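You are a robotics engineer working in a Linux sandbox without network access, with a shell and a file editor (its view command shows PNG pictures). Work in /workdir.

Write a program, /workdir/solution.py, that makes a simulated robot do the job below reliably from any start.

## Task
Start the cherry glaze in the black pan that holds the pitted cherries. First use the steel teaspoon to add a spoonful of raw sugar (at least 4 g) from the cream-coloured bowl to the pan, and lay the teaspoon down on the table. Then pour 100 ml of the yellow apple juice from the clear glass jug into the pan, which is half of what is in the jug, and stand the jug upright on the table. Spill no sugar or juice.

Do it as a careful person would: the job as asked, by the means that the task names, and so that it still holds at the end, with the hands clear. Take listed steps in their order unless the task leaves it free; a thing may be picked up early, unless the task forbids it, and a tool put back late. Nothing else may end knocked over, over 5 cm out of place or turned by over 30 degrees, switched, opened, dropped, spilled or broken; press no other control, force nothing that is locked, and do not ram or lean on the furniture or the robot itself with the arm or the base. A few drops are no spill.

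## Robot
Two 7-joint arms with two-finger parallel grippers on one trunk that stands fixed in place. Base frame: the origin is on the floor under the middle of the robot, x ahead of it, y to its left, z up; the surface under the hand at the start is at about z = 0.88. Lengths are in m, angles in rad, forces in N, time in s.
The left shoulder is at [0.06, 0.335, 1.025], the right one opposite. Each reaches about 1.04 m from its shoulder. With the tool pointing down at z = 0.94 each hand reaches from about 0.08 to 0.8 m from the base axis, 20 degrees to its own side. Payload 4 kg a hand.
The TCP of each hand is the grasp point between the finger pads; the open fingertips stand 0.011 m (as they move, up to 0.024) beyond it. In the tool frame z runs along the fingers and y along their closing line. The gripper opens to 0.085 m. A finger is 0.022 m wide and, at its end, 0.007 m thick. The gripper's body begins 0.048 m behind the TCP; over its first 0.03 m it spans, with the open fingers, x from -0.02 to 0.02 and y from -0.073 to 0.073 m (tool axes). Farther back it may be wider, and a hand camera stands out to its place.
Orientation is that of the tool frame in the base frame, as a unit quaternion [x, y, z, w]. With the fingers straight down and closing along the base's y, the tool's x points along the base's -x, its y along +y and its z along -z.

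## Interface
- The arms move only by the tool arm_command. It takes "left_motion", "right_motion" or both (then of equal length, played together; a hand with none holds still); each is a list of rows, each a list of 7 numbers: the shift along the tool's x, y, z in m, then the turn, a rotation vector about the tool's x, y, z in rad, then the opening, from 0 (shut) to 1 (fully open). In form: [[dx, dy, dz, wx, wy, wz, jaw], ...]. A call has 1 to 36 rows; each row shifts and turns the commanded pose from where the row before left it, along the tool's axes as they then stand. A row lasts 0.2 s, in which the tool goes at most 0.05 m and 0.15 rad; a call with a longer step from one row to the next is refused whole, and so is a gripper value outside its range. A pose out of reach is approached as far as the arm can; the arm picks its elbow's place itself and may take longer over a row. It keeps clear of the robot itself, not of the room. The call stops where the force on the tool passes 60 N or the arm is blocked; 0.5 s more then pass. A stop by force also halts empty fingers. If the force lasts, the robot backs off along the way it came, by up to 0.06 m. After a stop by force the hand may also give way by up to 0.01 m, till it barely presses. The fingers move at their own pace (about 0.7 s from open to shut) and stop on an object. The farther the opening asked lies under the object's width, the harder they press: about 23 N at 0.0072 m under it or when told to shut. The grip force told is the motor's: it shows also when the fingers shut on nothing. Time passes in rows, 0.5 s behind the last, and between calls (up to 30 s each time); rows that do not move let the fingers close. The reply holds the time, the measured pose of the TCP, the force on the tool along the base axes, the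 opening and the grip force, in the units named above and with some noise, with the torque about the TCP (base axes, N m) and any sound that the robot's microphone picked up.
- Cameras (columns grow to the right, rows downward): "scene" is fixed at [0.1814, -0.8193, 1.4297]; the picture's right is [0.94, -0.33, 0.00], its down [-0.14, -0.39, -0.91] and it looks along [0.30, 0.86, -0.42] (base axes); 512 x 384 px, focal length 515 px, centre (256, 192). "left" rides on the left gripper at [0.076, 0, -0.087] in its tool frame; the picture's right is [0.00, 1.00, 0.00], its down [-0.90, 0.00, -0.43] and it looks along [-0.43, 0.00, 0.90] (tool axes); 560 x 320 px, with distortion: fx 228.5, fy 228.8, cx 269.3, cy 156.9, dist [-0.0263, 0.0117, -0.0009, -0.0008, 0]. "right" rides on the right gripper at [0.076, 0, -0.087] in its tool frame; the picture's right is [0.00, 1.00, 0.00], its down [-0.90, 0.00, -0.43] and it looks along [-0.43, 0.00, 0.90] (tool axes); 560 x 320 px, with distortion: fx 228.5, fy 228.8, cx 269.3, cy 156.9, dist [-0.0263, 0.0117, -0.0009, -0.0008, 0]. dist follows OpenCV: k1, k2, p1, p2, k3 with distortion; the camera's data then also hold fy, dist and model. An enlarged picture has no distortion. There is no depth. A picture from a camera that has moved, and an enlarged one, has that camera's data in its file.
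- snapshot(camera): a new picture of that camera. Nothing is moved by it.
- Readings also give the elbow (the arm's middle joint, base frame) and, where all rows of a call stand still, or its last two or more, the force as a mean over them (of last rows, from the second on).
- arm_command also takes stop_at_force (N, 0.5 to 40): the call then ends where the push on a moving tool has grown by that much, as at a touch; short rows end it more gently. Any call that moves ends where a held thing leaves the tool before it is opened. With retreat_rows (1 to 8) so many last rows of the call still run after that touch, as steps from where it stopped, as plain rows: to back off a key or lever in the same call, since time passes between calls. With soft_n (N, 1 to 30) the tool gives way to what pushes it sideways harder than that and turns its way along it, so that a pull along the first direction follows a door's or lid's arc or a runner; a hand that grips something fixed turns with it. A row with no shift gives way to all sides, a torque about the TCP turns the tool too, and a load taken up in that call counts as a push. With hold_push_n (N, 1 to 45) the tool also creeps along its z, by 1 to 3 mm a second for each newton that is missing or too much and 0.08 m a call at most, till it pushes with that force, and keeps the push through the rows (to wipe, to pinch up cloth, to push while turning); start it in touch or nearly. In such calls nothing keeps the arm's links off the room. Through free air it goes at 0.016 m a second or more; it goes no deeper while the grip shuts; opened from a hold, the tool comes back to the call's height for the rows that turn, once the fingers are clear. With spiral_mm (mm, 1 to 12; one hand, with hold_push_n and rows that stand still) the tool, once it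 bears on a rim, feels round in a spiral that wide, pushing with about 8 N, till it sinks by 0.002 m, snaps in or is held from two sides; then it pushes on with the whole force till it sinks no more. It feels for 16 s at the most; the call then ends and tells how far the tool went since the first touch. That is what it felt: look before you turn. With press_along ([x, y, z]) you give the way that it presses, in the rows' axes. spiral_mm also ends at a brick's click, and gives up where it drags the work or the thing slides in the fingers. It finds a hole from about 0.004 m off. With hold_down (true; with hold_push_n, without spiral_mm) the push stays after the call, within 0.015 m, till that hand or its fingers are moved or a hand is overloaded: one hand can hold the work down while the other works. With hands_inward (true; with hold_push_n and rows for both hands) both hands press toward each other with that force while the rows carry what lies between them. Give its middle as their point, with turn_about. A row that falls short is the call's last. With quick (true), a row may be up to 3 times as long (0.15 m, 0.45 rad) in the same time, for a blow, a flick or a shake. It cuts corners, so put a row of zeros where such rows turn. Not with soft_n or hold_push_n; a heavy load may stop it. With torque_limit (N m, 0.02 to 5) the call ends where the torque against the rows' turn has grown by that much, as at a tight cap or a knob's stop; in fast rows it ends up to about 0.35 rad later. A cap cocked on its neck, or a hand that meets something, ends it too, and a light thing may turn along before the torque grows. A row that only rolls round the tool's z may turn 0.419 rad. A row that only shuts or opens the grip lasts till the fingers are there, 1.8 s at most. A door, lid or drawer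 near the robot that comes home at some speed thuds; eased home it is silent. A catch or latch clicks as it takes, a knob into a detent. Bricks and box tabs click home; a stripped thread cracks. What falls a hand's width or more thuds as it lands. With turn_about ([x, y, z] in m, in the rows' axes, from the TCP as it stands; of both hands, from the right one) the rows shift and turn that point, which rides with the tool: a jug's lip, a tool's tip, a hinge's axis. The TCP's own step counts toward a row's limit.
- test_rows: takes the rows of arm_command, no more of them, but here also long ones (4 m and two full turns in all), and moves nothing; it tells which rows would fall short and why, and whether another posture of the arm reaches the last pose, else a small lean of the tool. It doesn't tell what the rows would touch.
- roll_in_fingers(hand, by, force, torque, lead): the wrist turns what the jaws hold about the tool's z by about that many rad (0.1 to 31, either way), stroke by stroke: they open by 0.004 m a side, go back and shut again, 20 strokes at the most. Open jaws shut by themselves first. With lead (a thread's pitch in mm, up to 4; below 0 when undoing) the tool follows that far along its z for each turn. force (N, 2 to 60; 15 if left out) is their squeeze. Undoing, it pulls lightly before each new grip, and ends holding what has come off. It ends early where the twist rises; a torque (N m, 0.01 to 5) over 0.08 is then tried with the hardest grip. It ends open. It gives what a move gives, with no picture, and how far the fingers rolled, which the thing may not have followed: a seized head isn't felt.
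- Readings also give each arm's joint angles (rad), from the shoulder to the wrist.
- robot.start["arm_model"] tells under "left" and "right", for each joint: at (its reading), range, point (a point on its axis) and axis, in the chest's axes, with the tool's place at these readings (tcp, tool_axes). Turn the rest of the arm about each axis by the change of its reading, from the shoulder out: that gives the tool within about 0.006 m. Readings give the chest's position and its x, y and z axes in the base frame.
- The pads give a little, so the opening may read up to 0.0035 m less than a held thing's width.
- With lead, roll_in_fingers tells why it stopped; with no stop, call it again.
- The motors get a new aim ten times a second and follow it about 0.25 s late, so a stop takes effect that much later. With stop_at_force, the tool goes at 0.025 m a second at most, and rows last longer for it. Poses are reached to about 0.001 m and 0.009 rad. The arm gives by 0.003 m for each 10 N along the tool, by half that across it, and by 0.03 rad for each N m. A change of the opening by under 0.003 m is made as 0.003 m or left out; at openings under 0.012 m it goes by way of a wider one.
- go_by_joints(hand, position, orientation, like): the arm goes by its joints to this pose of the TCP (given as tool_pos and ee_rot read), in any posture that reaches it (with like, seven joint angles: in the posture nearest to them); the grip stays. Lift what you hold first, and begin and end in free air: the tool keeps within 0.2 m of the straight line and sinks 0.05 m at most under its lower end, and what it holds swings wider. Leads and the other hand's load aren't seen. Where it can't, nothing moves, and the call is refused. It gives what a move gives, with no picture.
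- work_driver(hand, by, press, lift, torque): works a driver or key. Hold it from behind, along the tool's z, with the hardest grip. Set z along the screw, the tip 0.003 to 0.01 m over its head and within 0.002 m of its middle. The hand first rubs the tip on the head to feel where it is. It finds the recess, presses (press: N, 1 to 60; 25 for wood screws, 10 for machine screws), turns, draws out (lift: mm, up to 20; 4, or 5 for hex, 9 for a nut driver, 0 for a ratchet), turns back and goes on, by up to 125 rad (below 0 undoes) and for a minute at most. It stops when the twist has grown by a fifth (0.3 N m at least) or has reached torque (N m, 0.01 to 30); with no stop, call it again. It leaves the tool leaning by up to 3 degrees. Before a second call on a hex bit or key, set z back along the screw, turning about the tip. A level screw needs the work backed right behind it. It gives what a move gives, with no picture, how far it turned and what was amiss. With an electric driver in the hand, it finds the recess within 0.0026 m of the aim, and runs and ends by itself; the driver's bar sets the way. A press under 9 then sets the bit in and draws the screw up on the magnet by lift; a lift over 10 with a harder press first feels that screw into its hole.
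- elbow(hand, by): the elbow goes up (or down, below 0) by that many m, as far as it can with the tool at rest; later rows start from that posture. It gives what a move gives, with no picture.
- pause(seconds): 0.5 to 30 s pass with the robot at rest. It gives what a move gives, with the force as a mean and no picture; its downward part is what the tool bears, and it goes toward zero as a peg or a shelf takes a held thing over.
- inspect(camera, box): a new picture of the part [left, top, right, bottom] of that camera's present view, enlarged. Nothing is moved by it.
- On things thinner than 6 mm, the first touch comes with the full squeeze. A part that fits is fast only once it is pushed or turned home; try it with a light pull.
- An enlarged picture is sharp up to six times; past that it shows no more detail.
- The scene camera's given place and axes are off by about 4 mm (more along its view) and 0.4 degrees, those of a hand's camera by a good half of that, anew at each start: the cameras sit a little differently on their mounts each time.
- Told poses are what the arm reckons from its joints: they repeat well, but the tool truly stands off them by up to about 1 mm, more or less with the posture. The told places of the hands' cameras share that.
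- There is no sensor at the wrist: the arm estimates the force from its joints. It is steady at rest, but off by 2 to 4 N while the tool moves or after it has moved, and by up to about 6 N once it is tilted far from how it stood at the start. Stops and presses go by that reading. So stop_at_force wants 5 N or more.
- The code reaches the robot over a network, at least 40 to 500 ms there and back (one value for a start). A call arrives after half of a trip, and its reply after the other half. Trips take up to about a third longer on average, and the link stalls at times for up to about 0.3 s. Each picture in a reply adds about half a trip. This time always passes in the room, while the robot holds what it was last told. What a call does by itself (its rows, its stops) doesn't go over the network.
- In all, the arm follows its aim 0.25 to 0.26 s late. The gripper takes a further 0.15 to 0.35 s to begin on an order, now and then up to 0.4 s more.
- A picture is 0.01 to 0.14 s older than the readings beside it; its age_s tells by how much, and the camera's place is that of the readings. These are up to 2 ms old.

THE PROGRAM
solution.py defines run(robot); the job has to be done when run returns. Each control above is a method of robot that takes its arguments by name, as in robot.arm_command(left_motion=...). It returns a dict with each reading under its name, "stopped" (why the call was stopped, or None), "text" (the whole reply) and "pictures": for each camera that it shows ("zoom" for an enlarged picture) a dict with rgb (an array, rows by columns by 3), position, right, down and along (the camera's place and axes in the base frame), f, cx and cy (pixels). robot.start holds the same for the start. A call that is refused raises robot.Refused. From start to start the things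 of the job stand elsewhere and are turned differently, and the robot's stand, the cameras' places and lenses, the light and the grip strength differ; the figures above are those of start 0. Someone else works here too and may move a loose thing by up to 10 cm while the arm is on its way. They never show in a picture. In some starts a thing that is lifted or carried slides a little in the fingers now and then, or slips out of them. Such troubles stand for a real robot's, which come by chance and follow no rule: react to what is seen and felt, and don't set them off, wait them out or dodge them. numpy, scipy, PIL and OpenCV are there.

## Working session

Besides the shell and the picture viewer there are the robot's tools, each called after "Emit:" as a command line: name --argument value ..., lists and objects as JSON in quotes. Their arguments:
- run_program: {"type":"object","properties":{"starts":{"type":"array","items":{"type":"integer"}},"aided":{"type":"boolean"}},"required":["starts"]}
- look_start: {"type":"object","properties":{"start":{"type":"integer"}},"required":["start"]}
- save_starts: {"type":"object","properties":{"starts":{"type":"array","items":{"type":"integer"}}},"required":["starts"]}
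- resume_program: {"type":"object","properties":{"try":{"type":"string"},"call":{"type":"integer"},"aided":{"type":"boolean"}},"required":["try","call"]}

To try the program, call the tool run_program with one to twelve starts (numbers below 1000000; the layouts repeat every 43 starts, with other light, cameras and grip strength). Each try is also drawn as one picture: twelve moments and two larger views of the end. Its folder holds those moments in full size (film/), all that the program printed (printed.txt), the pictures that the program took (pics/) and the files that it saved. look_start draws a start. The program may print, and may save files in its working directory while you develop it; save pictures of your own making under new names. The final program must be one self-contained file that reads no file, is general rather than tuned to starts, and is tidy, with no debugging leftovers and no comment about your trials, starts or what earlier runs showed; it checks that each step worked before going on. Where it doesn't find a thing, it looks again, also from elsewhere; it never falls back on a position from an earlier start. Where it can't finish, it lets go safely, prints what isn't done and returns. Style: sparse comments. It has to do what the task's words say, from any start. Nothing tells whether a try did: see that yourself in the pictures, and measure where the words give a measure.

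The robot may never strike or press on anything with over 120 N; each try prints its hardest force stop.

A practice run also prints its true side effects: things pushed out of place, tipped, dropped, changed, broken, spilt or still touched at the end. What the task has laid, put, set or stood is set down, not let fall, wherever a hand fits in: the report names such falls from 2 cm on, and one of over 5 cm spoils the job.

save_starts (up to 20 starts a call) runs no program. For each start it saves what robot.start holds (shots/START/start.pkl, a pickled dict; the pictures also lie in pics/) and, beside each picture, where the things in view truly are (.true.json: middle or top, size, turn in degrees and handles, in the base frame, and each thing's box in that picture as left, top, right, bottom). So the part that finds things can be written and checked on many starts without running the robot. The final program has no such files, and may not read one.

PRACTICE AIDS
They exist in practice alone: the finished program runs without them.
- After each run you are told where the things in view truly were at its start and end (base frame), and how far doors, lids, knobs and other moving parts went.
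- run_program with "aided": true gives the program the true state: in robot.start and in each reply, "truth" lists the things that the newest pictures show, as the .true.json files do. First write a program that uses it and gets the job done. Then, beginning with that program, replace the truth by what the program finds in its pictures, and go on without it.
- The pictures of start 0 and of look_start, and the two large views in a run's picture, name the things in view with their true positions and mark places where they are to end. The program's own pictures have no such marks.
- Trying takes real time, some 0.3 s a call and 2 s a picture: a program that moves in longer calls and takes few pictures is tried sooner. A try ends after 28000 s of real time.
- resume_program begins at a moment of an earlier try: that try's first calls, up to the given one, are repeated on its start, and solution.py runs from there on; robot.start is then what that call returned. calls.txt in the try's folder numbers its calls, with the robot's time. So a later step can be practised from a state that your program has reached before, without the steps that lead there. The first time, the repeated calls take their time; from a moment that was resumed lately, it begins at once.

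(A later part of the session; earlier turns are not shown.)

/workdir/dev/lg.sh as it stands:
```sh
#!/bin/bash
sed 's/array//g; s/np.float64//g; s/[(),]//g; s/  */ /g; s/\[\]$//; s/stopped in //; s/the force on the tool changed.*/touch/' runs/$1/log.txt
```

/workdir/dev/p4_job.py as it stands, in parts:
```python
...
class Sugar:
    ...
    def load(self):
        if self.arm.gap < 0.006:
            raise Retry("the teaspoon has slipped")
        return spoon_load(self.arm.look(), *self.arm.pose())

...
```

Emit:
run_program --starts '[9,23,0,28]' --aided true

```text
start 9: the program crashed; ended at 1 s after 2 calls; force stops 0; side effects: none; picture: runs/028_start9/film.png
truly, at the start (base frame, m): teaspoon middle [0.455, 0.29, 0.887], turned -31.0 degrees; cream sugar bowl middle [0.61, 0.25, 0.905], turned -90.0 degrees; black pan middle [0.53, -0.045, 0.933], turned -90.0 degrees; wooden table top [0.65, 0.1, 0.88], turned -90.0 degrees; glass juice jug middle [0.63, -0.213, 0.948], turned -90.0 degrees; pitted cherry middle [0.477, 0.071, 0.895], turned -2.0 degrees; pitted cherry middle [0.505, 0.072, 0.895], turned -78.0 degrees; pitted cherry middle [0.487, 0.093, 0.895], turned -30.0 degrees; pitted cherry middle [0.505, 0.114, 0.895], turned 32.0 degrees; pitted cherry middle [0.536, 0.069, 0.896], turned -159.0 degrees; pitted cherry middle [0.519, 0.098, 0.895], turned -103.0 degrees; pitted cherry middle [0.531, 0.121, 0.895], turned -51.0 degrees; pitted cherry middle [0.577, 0.053, 0.895], turned 81.0 degrees; pitted cherry middle [0.544, 0.096, 0.895], turned 180.0 degrees; pitted cherry middle [0.568, 0.074, 0.895], turned 127.0 degrees; pitted cherry middle [0.563, 0.113, 0.895], turned -143.0 degrees
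truly, at the end (base frame, m): teaspoon middle [0.455, 0.29, 0.887], turned -31.0 degrees; cream sugar bowl middle [0.61, 0.25, 0.905], turned -90.0 degrees; black pan middle [0.53, -0.045, 0.933], turned -90.0 degrees; wooden table top [0.65, 0.1, 0.88], turned -90.0 degrees; glass juice jug middle [0.63, -0.213, 0.948], turned -90.0 degrees; pitted cherry middle [0.477, 0.071, 0.895], turned -2.0 degrees; pitted cherry middle [0.505, 0.072, 0.895], turned -78.0 degrees; pitted cherry middle [0.487, 0.093, 0.895], turned -30.0 degrees; pitted cherry middle [0.505, 0.114, 0.895], turned 32.0 degrees; pitted cherry middle [0.536, 0.069, 0.896], turned -159.0 degrees; pitted cherry middle [0.519, 0.098, 0.895], turned -103.0 degrees; pitted cherry middle [0.531, 0.121, 0.895], turned -51.0 degrees; pitted cherry middle [0.577, 0.053, 0.895], turned 81.0 degrees; pitted cherry middle [0.544, 0.096, 0.895], turned 180.0 degrees; pitted cherry middle [0.568, 0.074, 0.895], turned 127.0 degrees; pitted cherry middle [0.563, 0.113, 0.895], turned -143.0 degrees
Traceback (most recent call last):
  File "solution.py", line 1008, in run
    if not DRY: side('a')
                ~~~~^^^^^
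  File "solution.py", line 1006, in side
    c = P.inspect(camera='scene', box=[int(u[0] - 48), int(u[1] - 40), int(u[0] + 48), int(u[1] + 40)])['pictures']['zoom']
        ~~~~~~~~~^^^^^^^^^^^^^^^^^^^^^^^^^^^^^^^^^^^^^^^^^^^^^^^^^^^^^^^^^^^^^^^^^^^^^^^^^^^^^^^^^^^^^^
  File "solution.py", line 924, in g
    rep = f(**kw); s._note(rep)
Refused: 396 is not a number from 0 to 384

start 23: the program ran to its end; ended at 94 s after 54 calls; force stops 0; side effects: none; picture: runs/028_start23/film.png
truly, at the start (base frame, m): teaspoon middle [0.479, 0.217, 0.887], turned -76.0 degrees; cream sugar bowl middle [0.66, 0.15, 0.905], turned -90.0 degrees; black pan middle [0.58, -0.145, 0.933], turned -90.0 degrees; wooden table top [0.7, 0.0, 0.88], turned -90.0 degrees; glass juice jug middle [0.68, -0.313, 0.948], turned -90.0 degrees; pitted cherry middle [0.527, -0.029, 0.895], turned -2.0 degrees; pitted cherry middle [0.537, -0.007, 0.895], turned -30.0 degrees; pitted cherry middle [0.555, -0.028, 0.895], turned -78.0 degrees; pitted cherry middle [0.555, 0.014, 0.895], turned 32.0 degrees; pitted cherry middle [0.569, -0.002, 0.895], turned -103.0 degrees; pitted cherry middle [0.586, -0.031, 0.896], turned -159.0 degrees; pitted cherry middle [0.594, -0.004, 0.895], turned 180.0 degrees; pitted cherry middle [0.581, 0.021, 0.895], turned -51.0 degrees; pitted cherry middle [0.618, -0.026, 0.895], turned 127.0 degrees; pitted cherry middle [0.627, -0.047, 0.895], turned 81.0 degrees; pitted cherry middle [0.613, 0.013, 0.895], turned -143.0 degrees
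truly, at the end (base frame, m): teaspoon middle [0.479, 0.217, 0.887], turned -76.0 degrees; cream sugar bowl middle [0.66, 0.15, 0.905], turned -90.0 degrees; black pan middle [0.58, -0.145, 0.933], turned -90.0 degrees; wooden table top [0.7, 0.0, 0.88], turned -90.0 degrees; glass juice jug middle [0.679, -0.308, 0.948], turned -90.0 degrees; lime middle [0.85, -0.395, 0.924], turned -87.0 degrees; lime middle [0.883, -0.342, 0.925], turned -92.0 degrees; lime middle [0.864, -0.471, 0.925], turned -90.0 degrees; pitted cherry middle [0.602, -0.134, 0.897], turned -22.0 degrees; green apple middle [0.911, -0.415, 0.935], turned -90.0 degrees; pitted cherry middle [0.637, -0.112, 0.895], turned 81.0 degrees; pitted cherry middle [0.534, -0.124, 0.896], turned -172.0 degrees; pitted cherry middle [0.653, -0.086, 0.895], turned -160.0 degrees; green apple middle [0.959, -0.348, 0.936], turned -90.0 degrees; lime middle [0.964, -0.437, 0.961], turned -75.0 degrees; pitted cherry middle [0.611, -0.072, 0.895], turned 128.0 degrees
Done, with 118 ml of juice poured
t 92.5

start 0: the program ran to its end; ended at 72 s after 54 calls; force stops 0; side effects: spilled 32 ml or g; something was spilt; picture: runs/028_start0/film.png
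truly, at the start (base frame, m): teaspoon middle [0.352, 0.289, 0.887], turned -20.0 degrees; cream sugar bowl middle [0.56, 0.15, 0.905], turned -90.0 degrees; black pan middle [0.48, -0.145, 0.933], turned -90.0 degrees; wooden table top [0.6, 0.0, 0.88], turned -90.0 degrees; glass juice jug middle [0.58, -0.313, 0.948], turned -90.0 degrees; pitted cherry middle [0.455, 0.014, 0.895], turned 32.0 degrees; pitted cherry middle [0.481, 0.021, 0.895], turned -51.0 degrees; pitted cherry middle [0.437, -0.007, 0.895], turned -30.0 degrees; pitted cherry middle [0.469, -0.002, 0.895], turned -103.0 degrees; pitted cherry middle [0.513, 0.013, 0.895], turned -143.0 degrees; pitted cherry middle [0.494, -0.004, 0.895], turned 180.0 degrees; pitted cherry middle [0.427, -0.029, 0.895], turned -2.0 degrees; pitted cherry middle [0.455, -0.028, 0.895], turned -78.0 degrees; pitted cherry middle [0.533, -0.002, 0.895], turned 102.0 degrees; pitted cherry middle [0.486, -0.031, 0.896], turned -159.0 degrees; pitted cherry middle [0.518, -0.026, 0.895], turned 127.0 degrees
truly, at the end (base frame, m): teaspoon middle [0.352, 0.289, 0.887], turned -20.0 degrees; cream sugar bowl middle [0.56, 0.15, 0.905], turned -90.0 degrees; black pan middle [0.48, -0.145, 0.933], turned -90.0 degrees; wooden table top [0.6, 0.0, 0.88], turned -90.0 degrees; glass juice jug middle [0.578, -0.31, 0.948], turned -91.0 degrees; lime middle [0.75, -0.395, 0.924], turned -87.0 degrees; lime middle [0.783, -0.342, 0.925], turned -92.0 degrees; lime middle [0.764, -0.471, 0.925], turned -90.0 degrees; green apple middle [0.811, -0.415, 0.935], turned -90.0 degrees; steel stone dish middle [0.655, 0.44, 0.895], turned -90.0 degrees; pitted cherry middle [0.5, -0.101, 0.897], turned -113.0 degrees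; red cherry middle [0.655, 0.293, 0.896], turned 160.0 degrees; pitted cherry middle [0.553, -0.085, 0.895], turned -94.0 degrees; red cherry middle [0.673, 0.313, 0.896], turned 110.0 degrees; green apple middle [0.859, -0.348, 0.936], turned -90.0 degrees; red cherry middle [0.661, 0.267, 0.896], turned -149.0 degrees
Done, with 114 ml of juice poured
t 71.1

start 28: the program crashed; ended at 1 s after 2 calls; force stops 0; side effects: none; picture: runs/028_start28/film.png
truly, at the start (base frame, m): teaspoon middle [0.512, 0.358, 0.887], turned 64.0 degrees; cream sugar bowl middle [0.66, 0.2, 0.905], turned -90.0 degrees; black pan middle [0.58, -0.095, 0.933], turned -90.0 degrees; wooden table top [0.7, 0.05, 0.88], turned -90.0 degrees; glass juice jug middle [0.68, -0.263, 0.948], turned -90.0 degrees; pitted cherry middle [0.555, 0.064, 0.895], turned 32.0 degrees; pitted cherry middle [0.537, 0.043, 0.895], turned -30.0 degrees; pitted cherry middle [0.581, 0.071, 0.895], turned -51.0 degrees; pitted cherry middle [0.527, 0.022, 0.895], turned -2.0 degrees; pitted cherry middle [0.569, 0.048, 0.895], turned -103.0 degrees; pitted cherry middle [0.555, 0.022, 0.895], turned -78.0 degrees; pitted cherry middle [0.594, 0.046, 0.895], turned 180.0 degrees; pitted cherry middle [0.613, 0.063, 0.895], turned -143.0 degrees; pitted cherry middle [0.586, 0.019, 0.896], turned -159.0 degrees; pitted cherry middle [0.633, 0.048, 0.895], turned 102.0 degrees; pitted cherry middle [0.618, 0.024, 0.895], turned 127.0 degrees
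truly, at the end (base frame, m): teaspoon middle [0.512, 0.358, 0.887], turned 64.0 degrees; cream sugar bowl middle [0.66, 0.2, 0.905], turned -90.0 degrees; black pan middle [0.58, -0.095, 0.933], turned -90.0 degrees; wooden table top [0.7, 0.05, 0.88], turned -90.0 degrees; glass juice jug middle [0.68, -0.263, 0.948], turned -90.0 degrees; pitted cherry middle [0.555, 0.064, 0.895], turned 32.0 degrees; pitted cherry middle [0.537, 0.043, 0.895], turned -30.0 degrees; pitted cherry middle [0.581, 0.071, 0.895], turned -51.0 degrees; pitted cherry middle [0.527, 0.022, 0.895], turned -2.0 degrees; pitted cherry middle [0.569, 0.048, 0.895], turned -103.0 degrees; pitted cherry middle [0.555, 0.022, 0.895], turned -78.0 degrees; pitted cherry middle [0.594, 0.046, 0.895], turned 180.0 degrees; pitted cherry middle [0.613, 0.063, 0.895], turned -143.0 degrees; pitted cherry middle [0.586, 0.019, 0.896], turned -159.0 degrees; pitted cherry middle [0.633, 0.048, 0.895], turned 102.0 degrees; pitted cherry middle [0.618, 0.024, 0.895], turned 127.0 degrees
Traceback (most recent call last):
  File "solution.py", line 1008, in run
    if not DRY: side('a')
                ~~~~^^^^^
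  File "solution.py", line 1006, in side
    c = P.inspect(camera='scene', box=[int(u[0] - 48), int(u[1] - 40), int(u[0] + 48), int(u[1] + 40)])['pictures']['zoom']
        ~~~~~~~~~^^^^^^^^^^^^^^^^^^^^^^^^^^^^^^^^^^^^^^^^^^^^^^^^^^^^^^^^^^^^^^^^^^^^^^^^^^^^^^^^^^^^^^
  File "solution.py", line 924, in g
    rep = f(**kw); s._note(rep)
Refused: 393 is not a number from 0 to 384
```

```bash
cd /workdir; for s in 0 23; do echo == $s; dev/lg.sh 028_start$s | cut -c1-150; done; cat runs/028_start0/calls.txt | cut -c1-140 | tail -36; ls runs/028_start0/film
```

```text
== 0
 0.0 -- _w
 0.0 -- <lambda>
 0.0 -- Juice.work
 5.6 #003 find_juice [0.8 1.8] [0.88 1.0]
 8.1 #004 find_juice [-0.1 0.7] [0.57 0.8]
 8.1 #005 find_jug_handle 88 90.0 [0.13 0.05]
 12.7 #006 juice_level [-1.4 3.2] 50.7 
 12.7 #007 find_pan [-3.1 6.1] [0.83 0.98]
 12.7 #007 find_pan_handle 270 
 19.9 grip right 0 0.0111 z 1.9
 19.9 #008 juice_level [-1. 3.5] 49.9 
 23.6 #009 jug_in_hand 0 [0.5 0.1 0.9] 0.0 'true' [-0.4 -1.3 -0.6] -0.4 [0.96 0.0]
 27.4 #010 jug_in_hand 0 [0.5 0.6 0.1] 0.0 'true' [-0.3 -0.9 0.2] -0.4 [1.0 0.0]
 27.4 #011 find_pan [-3.3 5.9] [0.83 1.0]
 33.5 #012 jug_in_hand 30 [-0.4 0.2 1.5] 0.0 'true' [-0.6 -0.4 0.2] -0.2 [1.0 0.0]
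 37.2 #013 jug_in_hand 46 [-0.7 0.1 0. ] -0.0 'true' [ 0.2 -0.9 -0.2] 0.2 [1.0 0.0]
 39.8 #014 jug_in_hand 48 [-0.6 -0.2 0.7] -0.2 'true' [-0.2 -1.4 -0.2] -0.0 [1.0 0.0]
 39.8 pour from 200
 56.2 poured
 56.2 -- Juice.put_down
 60.2 #015 jug_in_hand 30 [ 0. 0.1 -2.8] -0.0 'true' [-0.4 -1.3 0.1] 0.1 [1.0 2.9]
 67.4 stop row 9 right hand: touch
 69.2 grip right 0.6 0.0513 z 0.3
 69.2 #016 juice_level [-0.9 2.7] 26.0 
 71.1 end
== 23
 0.0 -- _w
 0.0 -- <lambda>
 0.0 -- Juice.work
 9.2 #003 find_juice [-0.1 4.1] [0.93 1.0]
 12.9 #004 find_juice [-0.4 3.2] [0.79 1.0]
 12.9 #005 find_jug_handle 90 90.0 [0.14 0.04]
 19.4 #006 juice_level [-0.3 3.4] 50.2 
 19.4 #007 find_pan [ 0.6 -8.7] [0.8 0.93]
 19.4 #007 find_pan_handle 268 
 27.2 grip right 0 0.0111 z 0.5
 27.2 #008 juice_level [-0.2 3.3] 50.0 
 32.5 #009 jug_in_hand 0 [0.1 0.3 1.8] 0.0 'true' [0.6 0.1 0.2] -0.3 [0.99 0.0]
 37.7 #010 jug_in_hand 0 [0.1 0.2 1.8] -0.0 'true' [ 1.1 -0.3 0. ] -0.2 [1.0 0.0]
 37.7 #011 find_pan [ 0.7 -8.8] [0.85 0.94]
 46.0 #012 jug_in_hand 30 [-0.3 0.4 0.7] -0.3 'true' [ 1. -0.4 0.1] -0.1 [0.99 0.0]
 51.3 #013 jug_in_hand 46 [ 1.6 0.4 -1.5] -1.4 'true' [ 3.8 0.1 -2.5] -1.9 [1.0 -0.0]
 55.1 #014 jug_in_hand 48 [-0.4 -0. -0.1] -0.4 'true' [ 2.1 0.1 -1.1] 0.0 [1.0 0.0]
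 55.1 pour from 200
 74.3 poured
 74.3 -- Juice.put_down
 79.1 #015 jug_in_hand 30 [-0.1 0.5 -3.7] -0.1 'true' [ 1.6 0.2 -1.4] -0.1 [1.0 3.0]
 87.6 stop row 9 right hand: touch
 89.8 grip right 0.6 0.0507 z 1.2
 89.8 #016 juice_level [0.2 3.2] 24.5 
 92.5 end
19 22.4 s arm_command
20 23.6 s pause
21 23.7 s snapshot
22 26.3 s arm_command
23 27.4 s pause
24 27.6 s snapshot
25 28.0 s snapshot
26 31.4 s arm_command
27 32.4 s arm_command
28 33.5 s pause
29 33.7 s snapshot
30 36.1 s arm_command
31 37.2 s pause
32 37.4 s snapshot
33 38.6 s arm_command
34 39.8 s pause
35 39.9 s snapshot
36 42.7 s arm_command
37 45.2 s arm_command
38 47.2 s arm_command
39 49.9 s pause
40 52.5 s pause
41 55.0 s arm_command
42 56.2 s arm_command
43 57.3 s arm_command
44 59.0 s arm_command
45 60.2 s pause
46 60.3 s snapshot
47 62.6 s arm_command
48 64.4 s arm_command
49 67.4 s arm_command
50 69.2 s arm_command
51 69.4 s snapshot
52 71.1 s arm_command
53 71.2 s snapshot
54 71.5 s inspect
00_0s.png
01_0s.png
02_13s.png
03_20s.png
04_26s.png
05_31s.png
06_43s.png
07_50s.png
08_55s.png
09_60s.png
10_71s.png
11_72s.png
```

View /workdir/runs/028_start0/film.png

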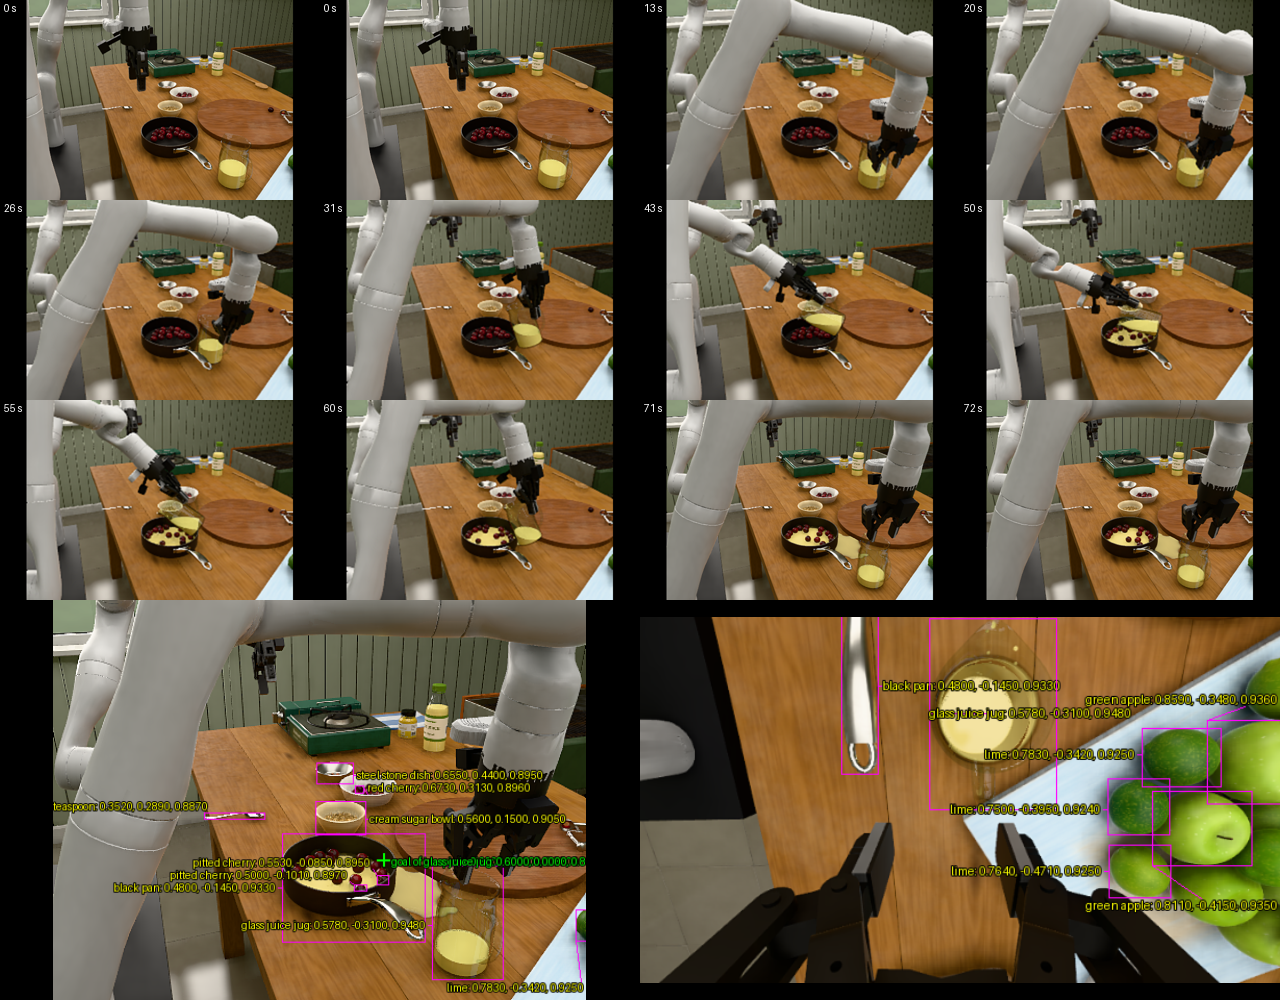

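```bash
cd /workdir && python3 - <<'E'
import cv2,numpy as np
ims=[]
for r,fs in (('028_start0',['06_43s','07_50s','08_55s','09_60s']),):
    for f in fs:
        im=cv2.imread(f'runs/{r}/film/{f}.png'); print(im.shape); h,w=im.shape[:2]
        ims.append(cv2.resize(im[int(.40*h):int(.92*h),int(.36*w):int(.80*w)],(600,532),interpolation=cv2.INTER_CUBIC))
cv2.imwrite('v/a.png',np.vstack([np.hstack(ims[:2]),np.hstack(ims[2:])]))
E
sed -n 92,150p dev/e12.py; ls runs | sed 's/_start.*//' | uniq -c | tr '\n' ' '
```

```text
(400, 640, 3)
(400, 640, 3)
(400, 640, 3)
(400, 640, 3)
    def jug():
        j=known['glass juice jug']; RJ=rz(D(j['yaw']+180)); return np.array([*j['centre'][:2],Z0])+RJ@[0.014,0,0],RJ
    b.go(h,[0.48,-0.34,1.16],rz(D(-60))@ry(D(5))@DOWN); look('r_survey',h,jug()[0]+[0,0,0.06],0.12)
    for k in range(4):
        J,RJ=jug(); pg,Rg=tool(J,RJ)
        b.go(h,pg-Rg[:,2]*0.12,Rg,jaw=0.8,step=0.03,turn=0.08); look('r_jug_hi%d'%k,h,J+[0,0,0.1],0.1)
        if np.linalg.norm(jug()[0]-J)>0.003: print('JUG MOVED at hi',jug()[0]-J); continue
        b.go(h,pg-Rg[:,2]*0.06,Rg,jaw=0.6,turn=0.08); look('r_jug_lo%d'%k,h)
        if np.linalg.norm(jug()[0]-J)>0.003: print('JUG MOVED at lo',jug()[0]-J); b.go(h,pg-Rg[:,2]*0.12,Rg); continue
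        break
    b.go(h,pg,Rg,step=0.01)
    b.jaw[h]=0; rep=b.play(h,[[0,0,0,0,0,0,0]]*3); say('closed',rep[h+'_opening'],rep[h+'_gripper_force'])
    def obs(n,side=True):
        p,R=b.pose(h); Rj=R@Rjt.T; o=p-Rj@pjt
        if side: look('l_'+n,'left',o+Rj@[0,0,0.05],0.09,jug=(o,Rj))
        look('r_'+n,h,o+Rj@[0,0,0.04],0.065,jug=(o,Rj)); j=known['glass juice jug']
        e=(Rj.T@(np.array(j['centre'])-o-Rj@[-0.014,0,0.068])*1000).round(1)
        (print if np.abs(e).max()>3.5 else say)(n,'t',b.last['time_s'],'jug off',e,'tilt',j['tilt'],round(np.degrees(np.arccos(min(1,Rj[2,2]))),1),'yaw',j['yaw'],b.last['right_opening'])
    def short(rows,n=9):
        for i in range(0,len(rows),n):
            try: b.play(h,rows[i:i+n])
            except robot.Refused as e: print('REFUSED',e); b.take(robot.pause(seconds=0.5))
    def wait(t):
        for _ in range(int(t/2)):
            try: b.take(robot.pause(seconds=2))
            except robot.Refused as e: print('REFUSED',e)
    def panview(n):
        d=look(n,'left',P+[0.01,0,0.02],0.16); say(n,b.last['time_s'],pol(d.get('ztruth')))
    obs('gripped',False)
    b.go(h,*tool(J+[0,0,0.05],RJ),step=0.008); robot.pause(seconds=1); obs('lev0')
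    def at(f,th,z):
        l=P+[0,0,z]; l[:2]+=(1-f)*np.array([0.09,-0.15])+f*np.array(off); return bylip(l,100+(psi-100)*f,th)
    b.play(h,b.rows(h,[at(0,0,0.195),at(0.35,20,0.19),at(0.7,40,0.16)],step=0.012,turn=0.06)); obs('t40',False); look('l_t40','left',P+[0,0,0.04],0.16)
    if np.linalg.norm(panc()-P)>0.003: print('PAN MOVED',panc()-P); P=panc()
    b.play(h,b.rows(h,[at(1,55,0.132),at(1,62,0.115)],step=0.008,turn=0.05)); b.go(h,*at(1,62,0.115)); obs('t62',False)
    if not DRY:
        last=77.5
        short(b.rows(h,[at(1,66,0.108)],turn=0.025)+[],9)
        short(b.rows(h,[at(1,74,0.092)],turn=rate)); obs('p74',False); look('l_p74','left',P+[0,0,0.06],0.14)
        short(b.rows(h,[at(1,last,0.083)],turn=rate)); obs('p78',False); wait(2); obs('pour',False); look('l_pour','left',P+[0,0,0.06],0.14)
        short(b.rows(h,[at(1,66,0.108),at(1,55,0.132)],step=0.012,turn=0.06))
    short(b.rows(h,[at(0.7,40,0.16),at(0.35,20,0.19),at(0,0,0.195),tool(J+[0,0,0.05],RJ)],step=0.025,turn=0.1)); wait(2); obs('lev1'); panview('l_pan1')
    b.go(h,*tool(J+[0,0,0.004],RJ),step=0.012)
    b.take(robot.arm_command(right_motion=b.rows(h,[tool(J+[0,0,-0.006],RJ)],step=0.0012),stop_at_force=6)); say('set',b.pose(h)[0]-pg)
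    b.jaw[h]=0.6; b.play(h,[[0,0,0,0,0,0,0.6]]*2)
    rl=b.rows('left',[(P+[0.075,0.05,0.17],DOWN)],step=0.05); rr=b.rows(h,[(pg-Rg[:,2]*0.12,Rg)],step=0.03)
    b.play(h,rr); look('r_end',h,J+[0,0,0.1],0.1); b.play('left',rl); d=look('l_end','left',P+[0.03,0,0.01],0.12); print(key,VAR[key],b.last['time_s'],pol(d.get('ztruth')))
      1 004       4 005       1 006       1 007       1 008       1 009      12 010       1 011       1 012       2 013       1 014       1 015       1 016       1 017       1 018       1 019      12 020      12 021      12 022       8 023       1 024       1 025      12 026       4 027       4 028 
```

View /workdir/v/a.png

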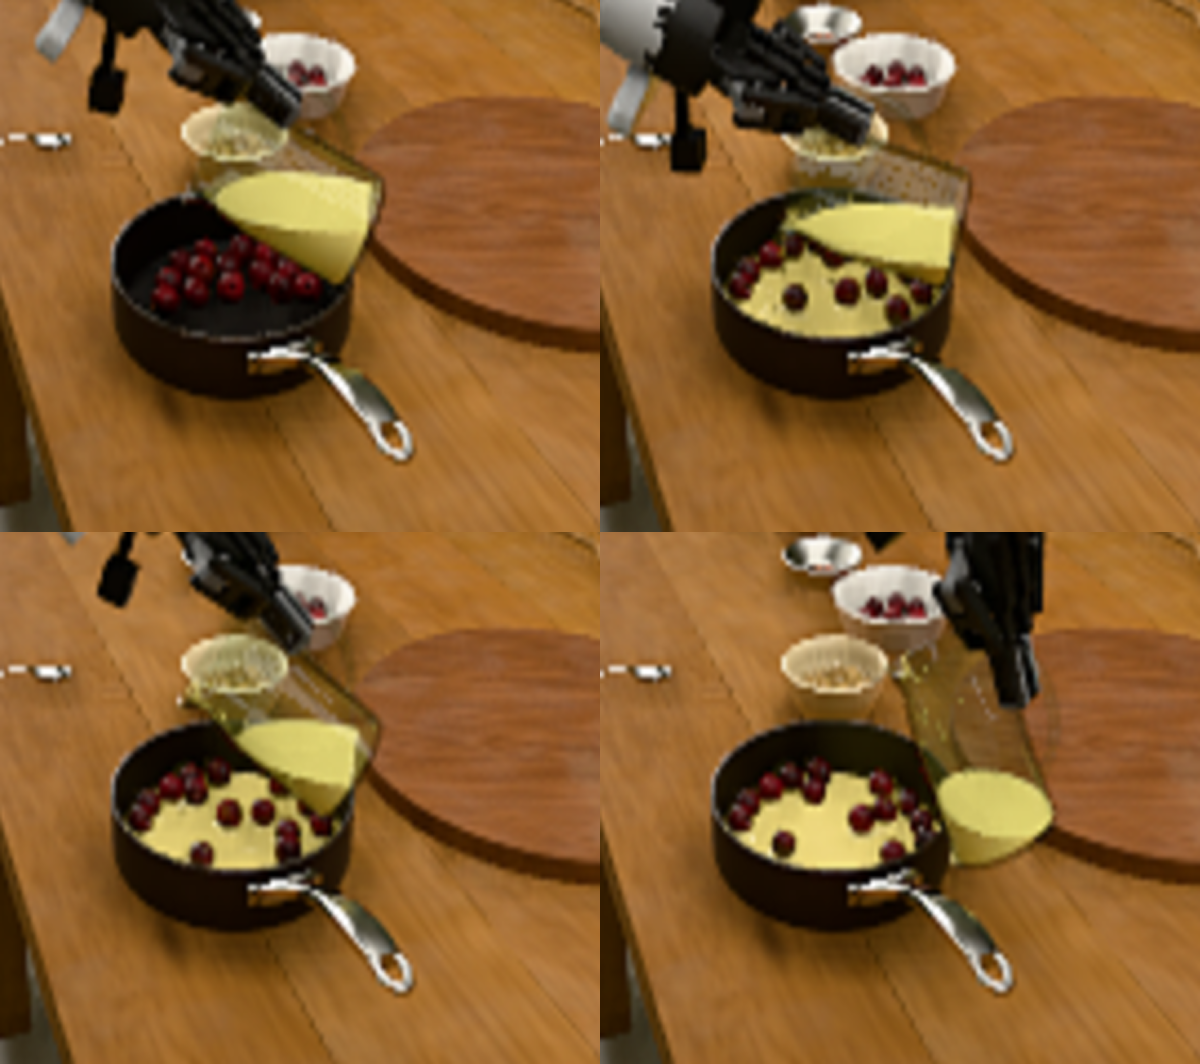

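```bash
cd /workdir && python3 - <<'E'
import cv2,numpy as np,pickle
ims=[]
im=cv2.imread('runs/028_start0/film/10_71s.png'); h,w=im.shape[:2]
ims.append(cv2.resize(im[int(.52*h):int(.98*h),int(.38*w):int(.88*w)],(560,320),interpolation=cv2.INTER_CUBIC))
for f in ['028_start0/r_015','028_start0/r_016','028_start23/r_015','028_start23/r_016']:
    ims.append(pickle.load(open('runs/'+f+'.pkl','rb'))['cam']['rgb'][:,:,::-1])
ims.append(cv2.resize(pickle.load(open('runs/028_start0/side_b.pkl','rb'))['zoom']['rgb'][:,:,::-1],(560,320)))
cv2.imwrite('v/a.png',np.vstack([np.hstack(ims[i:i+2]) for i in (0,2,4)]))
E
cat runs/028_start0/printed.txt; ls runs/028_start0
```

```text
Done, with 114 ml of juice poured
t 71.1
calls.txt
film
film.png
l_007.pkl
l_011.pkl
log.txt
pics
printed.txt
r_003.pkl
r_004.pkl
r_005.pkl
r_006.pkl
r_008.pkl
r_009.pkl
r_010.pkl
r_012.pkl
r_013.pkl
r_014.pkl
r_015.pkl
r_016.pkl
s_001.pkl
s_002.pkl
s_017.pkl
s_018.pkl
side_a.pkl
side_b.pkl
solution.py
```

View /workdir/v/a.png

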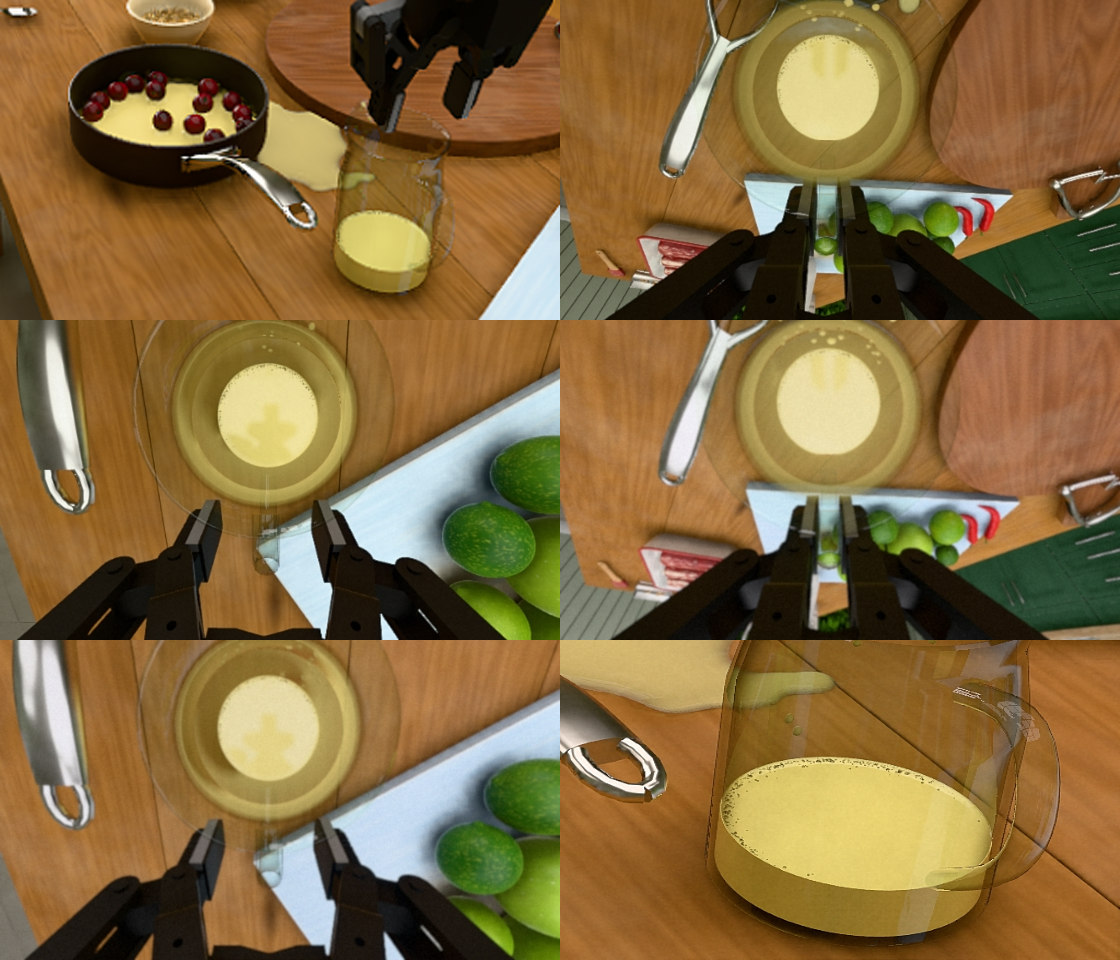

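```bash
cd /workdir && grep -il "spil" runs/*/*.txt | head; sed -n 1,12p dev/e12.py | cut -c1-260; for r in 014 015 016 017 018 019 020 021; do for d in runs/${r}_start*; do echo -n "$(basename $d) $(grep -m1 -o '^DRY *=.\{0,12\}' $d/solution.py) | "; done; echo; done; cat runs/021_start*/printed.txt | cut -c1-200 | head -40
```

```text
Z0=0.88; FL=np.diag([1.,-1,-1])
LIP=np.array([0.051,0,0.134]); TIP=np.array([0.070,0,0.0095]); EDGE=np.array([0.058,-0.011,0.010])
LEAN=D(10); GU=-0.024
def run(robot):
    key=min(KEYS,key=lambda s:np.linalg.norm(np.array(KEYS[s])-robot.start['pictures']['scene']['position']))
    mode,off,psi,rate=VAR[key]; log=[]
    def say(*a): print(*a,file=open('log.txt','a'))
    b=Bot(robot); known={}
    def note(T):
        for t in T or []: known[t['name']]=t
    note(b.truth)
    def look(name,cam,target=None,r=None,**extra):
014_start7  | 
015_start7  | 
016_start7  | 
017_start7  | 
018_start7  | 
019_start7  | 
020_start0 DRY=True | 020_start11 DRY=True | 020_start19 DRY=True | 020_start22 DRY=True | 020_start24 DRY=True | 020_start27 DRY=True | 020_start28 DRY=True | 020_start3 DRY=True | 020_start36 DRY=True | 020_start41 DRY=True | 020_start5 DRY=True | 020_start9 DRY=True | 
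021_start0 DRY=False | 021_start11 DRY=False | 021_start12 DRY=False | 021_start13 DRY=False | 021_start19 DRY=False | 021_start22 DRY=False | 021_start24 DRY=False | 021_start27 DRY=False | 021_start28 DRY=False | 021_start3 DRY=False | 021_start36 DRY=False | 021_start41 DRY=False | 
0 ('B', (0.02, -0.035), 120, 0.01) 147.2 -30/19 -27/46 21/75 34/41 36/85 73/81 84/62 94/41 98/79 114/83 125/63
11 ('N', (-0.05, -0.035), 160, 0.03) 126.2 -12/66 12/80 13/25 39/56 41/83 62/83 72/40 79/86 81/64 106/52 107/80
12 ('B', (-0.05, -0.035), 160, 0.03) 143.9 -136/43 2/22 4/50 19/71 37/79 49/57 54/79 74/41 80/12 110/84 131/84
stopped stopped in row 5 (left hand): the held thing left the tool; the commanded pose is now the measured one
l_held t 26.0 seen spoon off [-165.    96.3 -683.8] tilt 12 0 open 0.0
l_bowl_hi t 31.9 seen spoon off [  87.7 -369.7 -998. ] tilt 0 0 open 0.0
l_bowl_mid t 33.3 seen spoon off [ 123.4 -362.7 -955.8] tilt 0 0 open 0.0
l_bowl_lo t 36.5 seen spoon off [ 892.4 -361.6 -430.2] tilt 0 55 open 0.0
l_full t 45.6 seen spoon off [ 122.2 -363.2 -955.1] tilt 0 0 open 0.0
l_pan t 50.6 seen spoon off [ -83.8 -339.  -959.6] tilt 0 0 open 0.0
l_dump t 55.4 seen spoon off [ 991.5 -326.6 -129.9] tilt 0 72 open 0.0
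l_empty t 59.7 seen spoon off [ -98.6 -353.4 -989.8] tilt 0 0 open 0.0
l_back t 65.8 seen spoon off [-145.8   82.7 -979.5] tilt 0 0 open 0.0
lev1 t 131.9 jug off [-0.6  0.3 -4.2] tilt 3 0.3 yaw -90.0 0.0116
13 ('N', (0.005, 0.06), 140, 0.03) 141.9 -44/21 -36/59 -4/81 10/86 20/68 34/86 56/85 57/44 73/79 109/84 142/54
19 ('B', (0.02, -0.035), 120, 0.03) 149.0 -27/38 -2/79 21/68 34/48 39/80 57/79 73/84 118/81 135/16 138/40 175/42
l_empty t 66.9 seen spoon off [-3.1  0.3 -1.5] tilt 5 0 open 0.0077
t40 t 116.4 jug off [ 2.1  0.5 -7.8] tilt 44 40.1 yaw -38.0 0.0115
t62 t 120.7 jug off [ 1.2  0.4 -7.9] tilt 66 62.6 yaw -20.0 0.0115
p74 t 126.2 jug off [ 1.1  0.8 -8. ] tilt 78 74.0 yaw -20.0 0.0115
p78 t 128.6 jug off [ 1.6  0.7 -8.3] tilt 82 77.5 yaw -20.0 0.0115
pour t 131.3 jug off [ 1.4  0.4 -8.1] tilt 82 77.5 yaw -20.0 0.0115
lev1 t 142.1 jug off [ 4.3  0.6 -6. ] tilt 1 0.4 yaw -90.0 0.0115
22 ('B', (-0.05, -0.035), 160, 0.01) 150.9 -116/4 -12/45 27/60 37/84 51/53 55/85 70/82 101/84 110/62 121/86 128/46
24 ('N', (0.02, -0.035), 120, 0.03) 120.8 -17/81 18/84 19/29 34/80 49/58 54/85 68/33 72/82 93/82 103/54 130/58
SPOON MOVED at lo [ 0.012 -0.054  0.   ]
right go [ 0.68   -0.4094  1.0985] err [-0.0173  0.0055  0.0042] [-1.5855 -0.7107  2.0828] F [2.1, -0.1, 2.6] open 0.0685 t 103.3 [-0.37, 0.984, -0.552, 0.213, 0.049, 2.04, 1.667] ['right hand out of 
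right go [ 0.68   -0.3586  1.0398] err [ 0.0005 -0.0002  0.0033] [ 0.3212 -0.3164 -0.0701] F [2.5, -1.3, 3.3] open 0.0 t 111.8 [-0.393, 0.939, -0.567, 0.559, 0.009, 1.738, 1.604] ["right joints allow 
lev0 t 111.8 jug off [-11.3   3.  -45.5] tilt 11 0.5 yaw -89.0 0.0
stopped stopped in row 8 (right hand): the held thing left the tool; the commanded pose is now the measured one
t40 t 116.4 jug off [-46.1  -4.6 -54.3] tilt 31 5.1 yaw -84.0 0.0
t62 t 124.4 jug off [ -27.3  149.1 -209.2] tilt 0 62.3 yaw -87.0 0.0
p74 t 127.5 jug off [  10.9  151.1 -215.7] tilt 0 74.2 yaw -87.0 0.0
p78 t 129.1 jug off [  16.7  150.1 -216.6] tilt 0 77.4 yaw -87.0 0.0
pour t 132.0 jug off [  16.8  150.2 -216.6] tilt 0 77.4 yaw -87.0 0.0
lev1 t 141.9 jug off [-22.2  -0.4 -50.4] tilt 0 0.5 yaw -87.0 0.0
right go [ 0.68   -0.3586  0.9938] err [ 0.0001 -0.0013  0.0121] [-0.1883 -0.5974 -0.2983] F [0.5, 0.6, 19.4] open 0.0 t 144.2 [-0.426, 0.932, -0.572, 0.705, 0.017, 1.602, 1.625] ["right joints allow 
27 ('N', (-0.05, 0.0), 145, 0.03) 156.8 -3/70 3/47 19/66 32/44 42/71 62/71 72/19 73/48 89/71 102/49 111/68
lev1 t 170.5 jug off [ 1.6  0.2 -9.4] tilt 22 18.0 yaw -79.0 0.0116
right go [ 0.68   -0.3086  0.9938] err [-0.0002  0.      0.0037] [ 1.481  -0.3869 -0.5006] F [2.4, -0.4, 4.5] open 0.0116 t 176.9 [0.152, 0.969, 1.042, 0.846, -1.206, 1.857, 2.044] ["right joints allo
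```

```bash
cd /workdir && python3 - <<'E'
import cv2,numpy as np,pickle
ims=[]
for f in ['08_55s','09_60s','10_71s']:
    im=cv2.imread('runs/028_start0/film/%s.png'%f)
    ims.append(cv2.resize(im[190:350,270:470],None,fx=3,fy=3,interpolation=cv2.INTER_CUBIC))
im=pickle.load(open('runs/028_start0/r_015.pkl','rb'))['cam']['rgb'][:,:,::-1]
ims.append(cv2.resize(im[0:160,200:400],None,fx=3,fy=3,interpolation=cv2.INTER_CUBIC))
cv2.imwrite('v/a.png',np.vstack([np.hstack(ims[i:i+2]) for i in (0,2)]))
E
```

```text
(no output)
```

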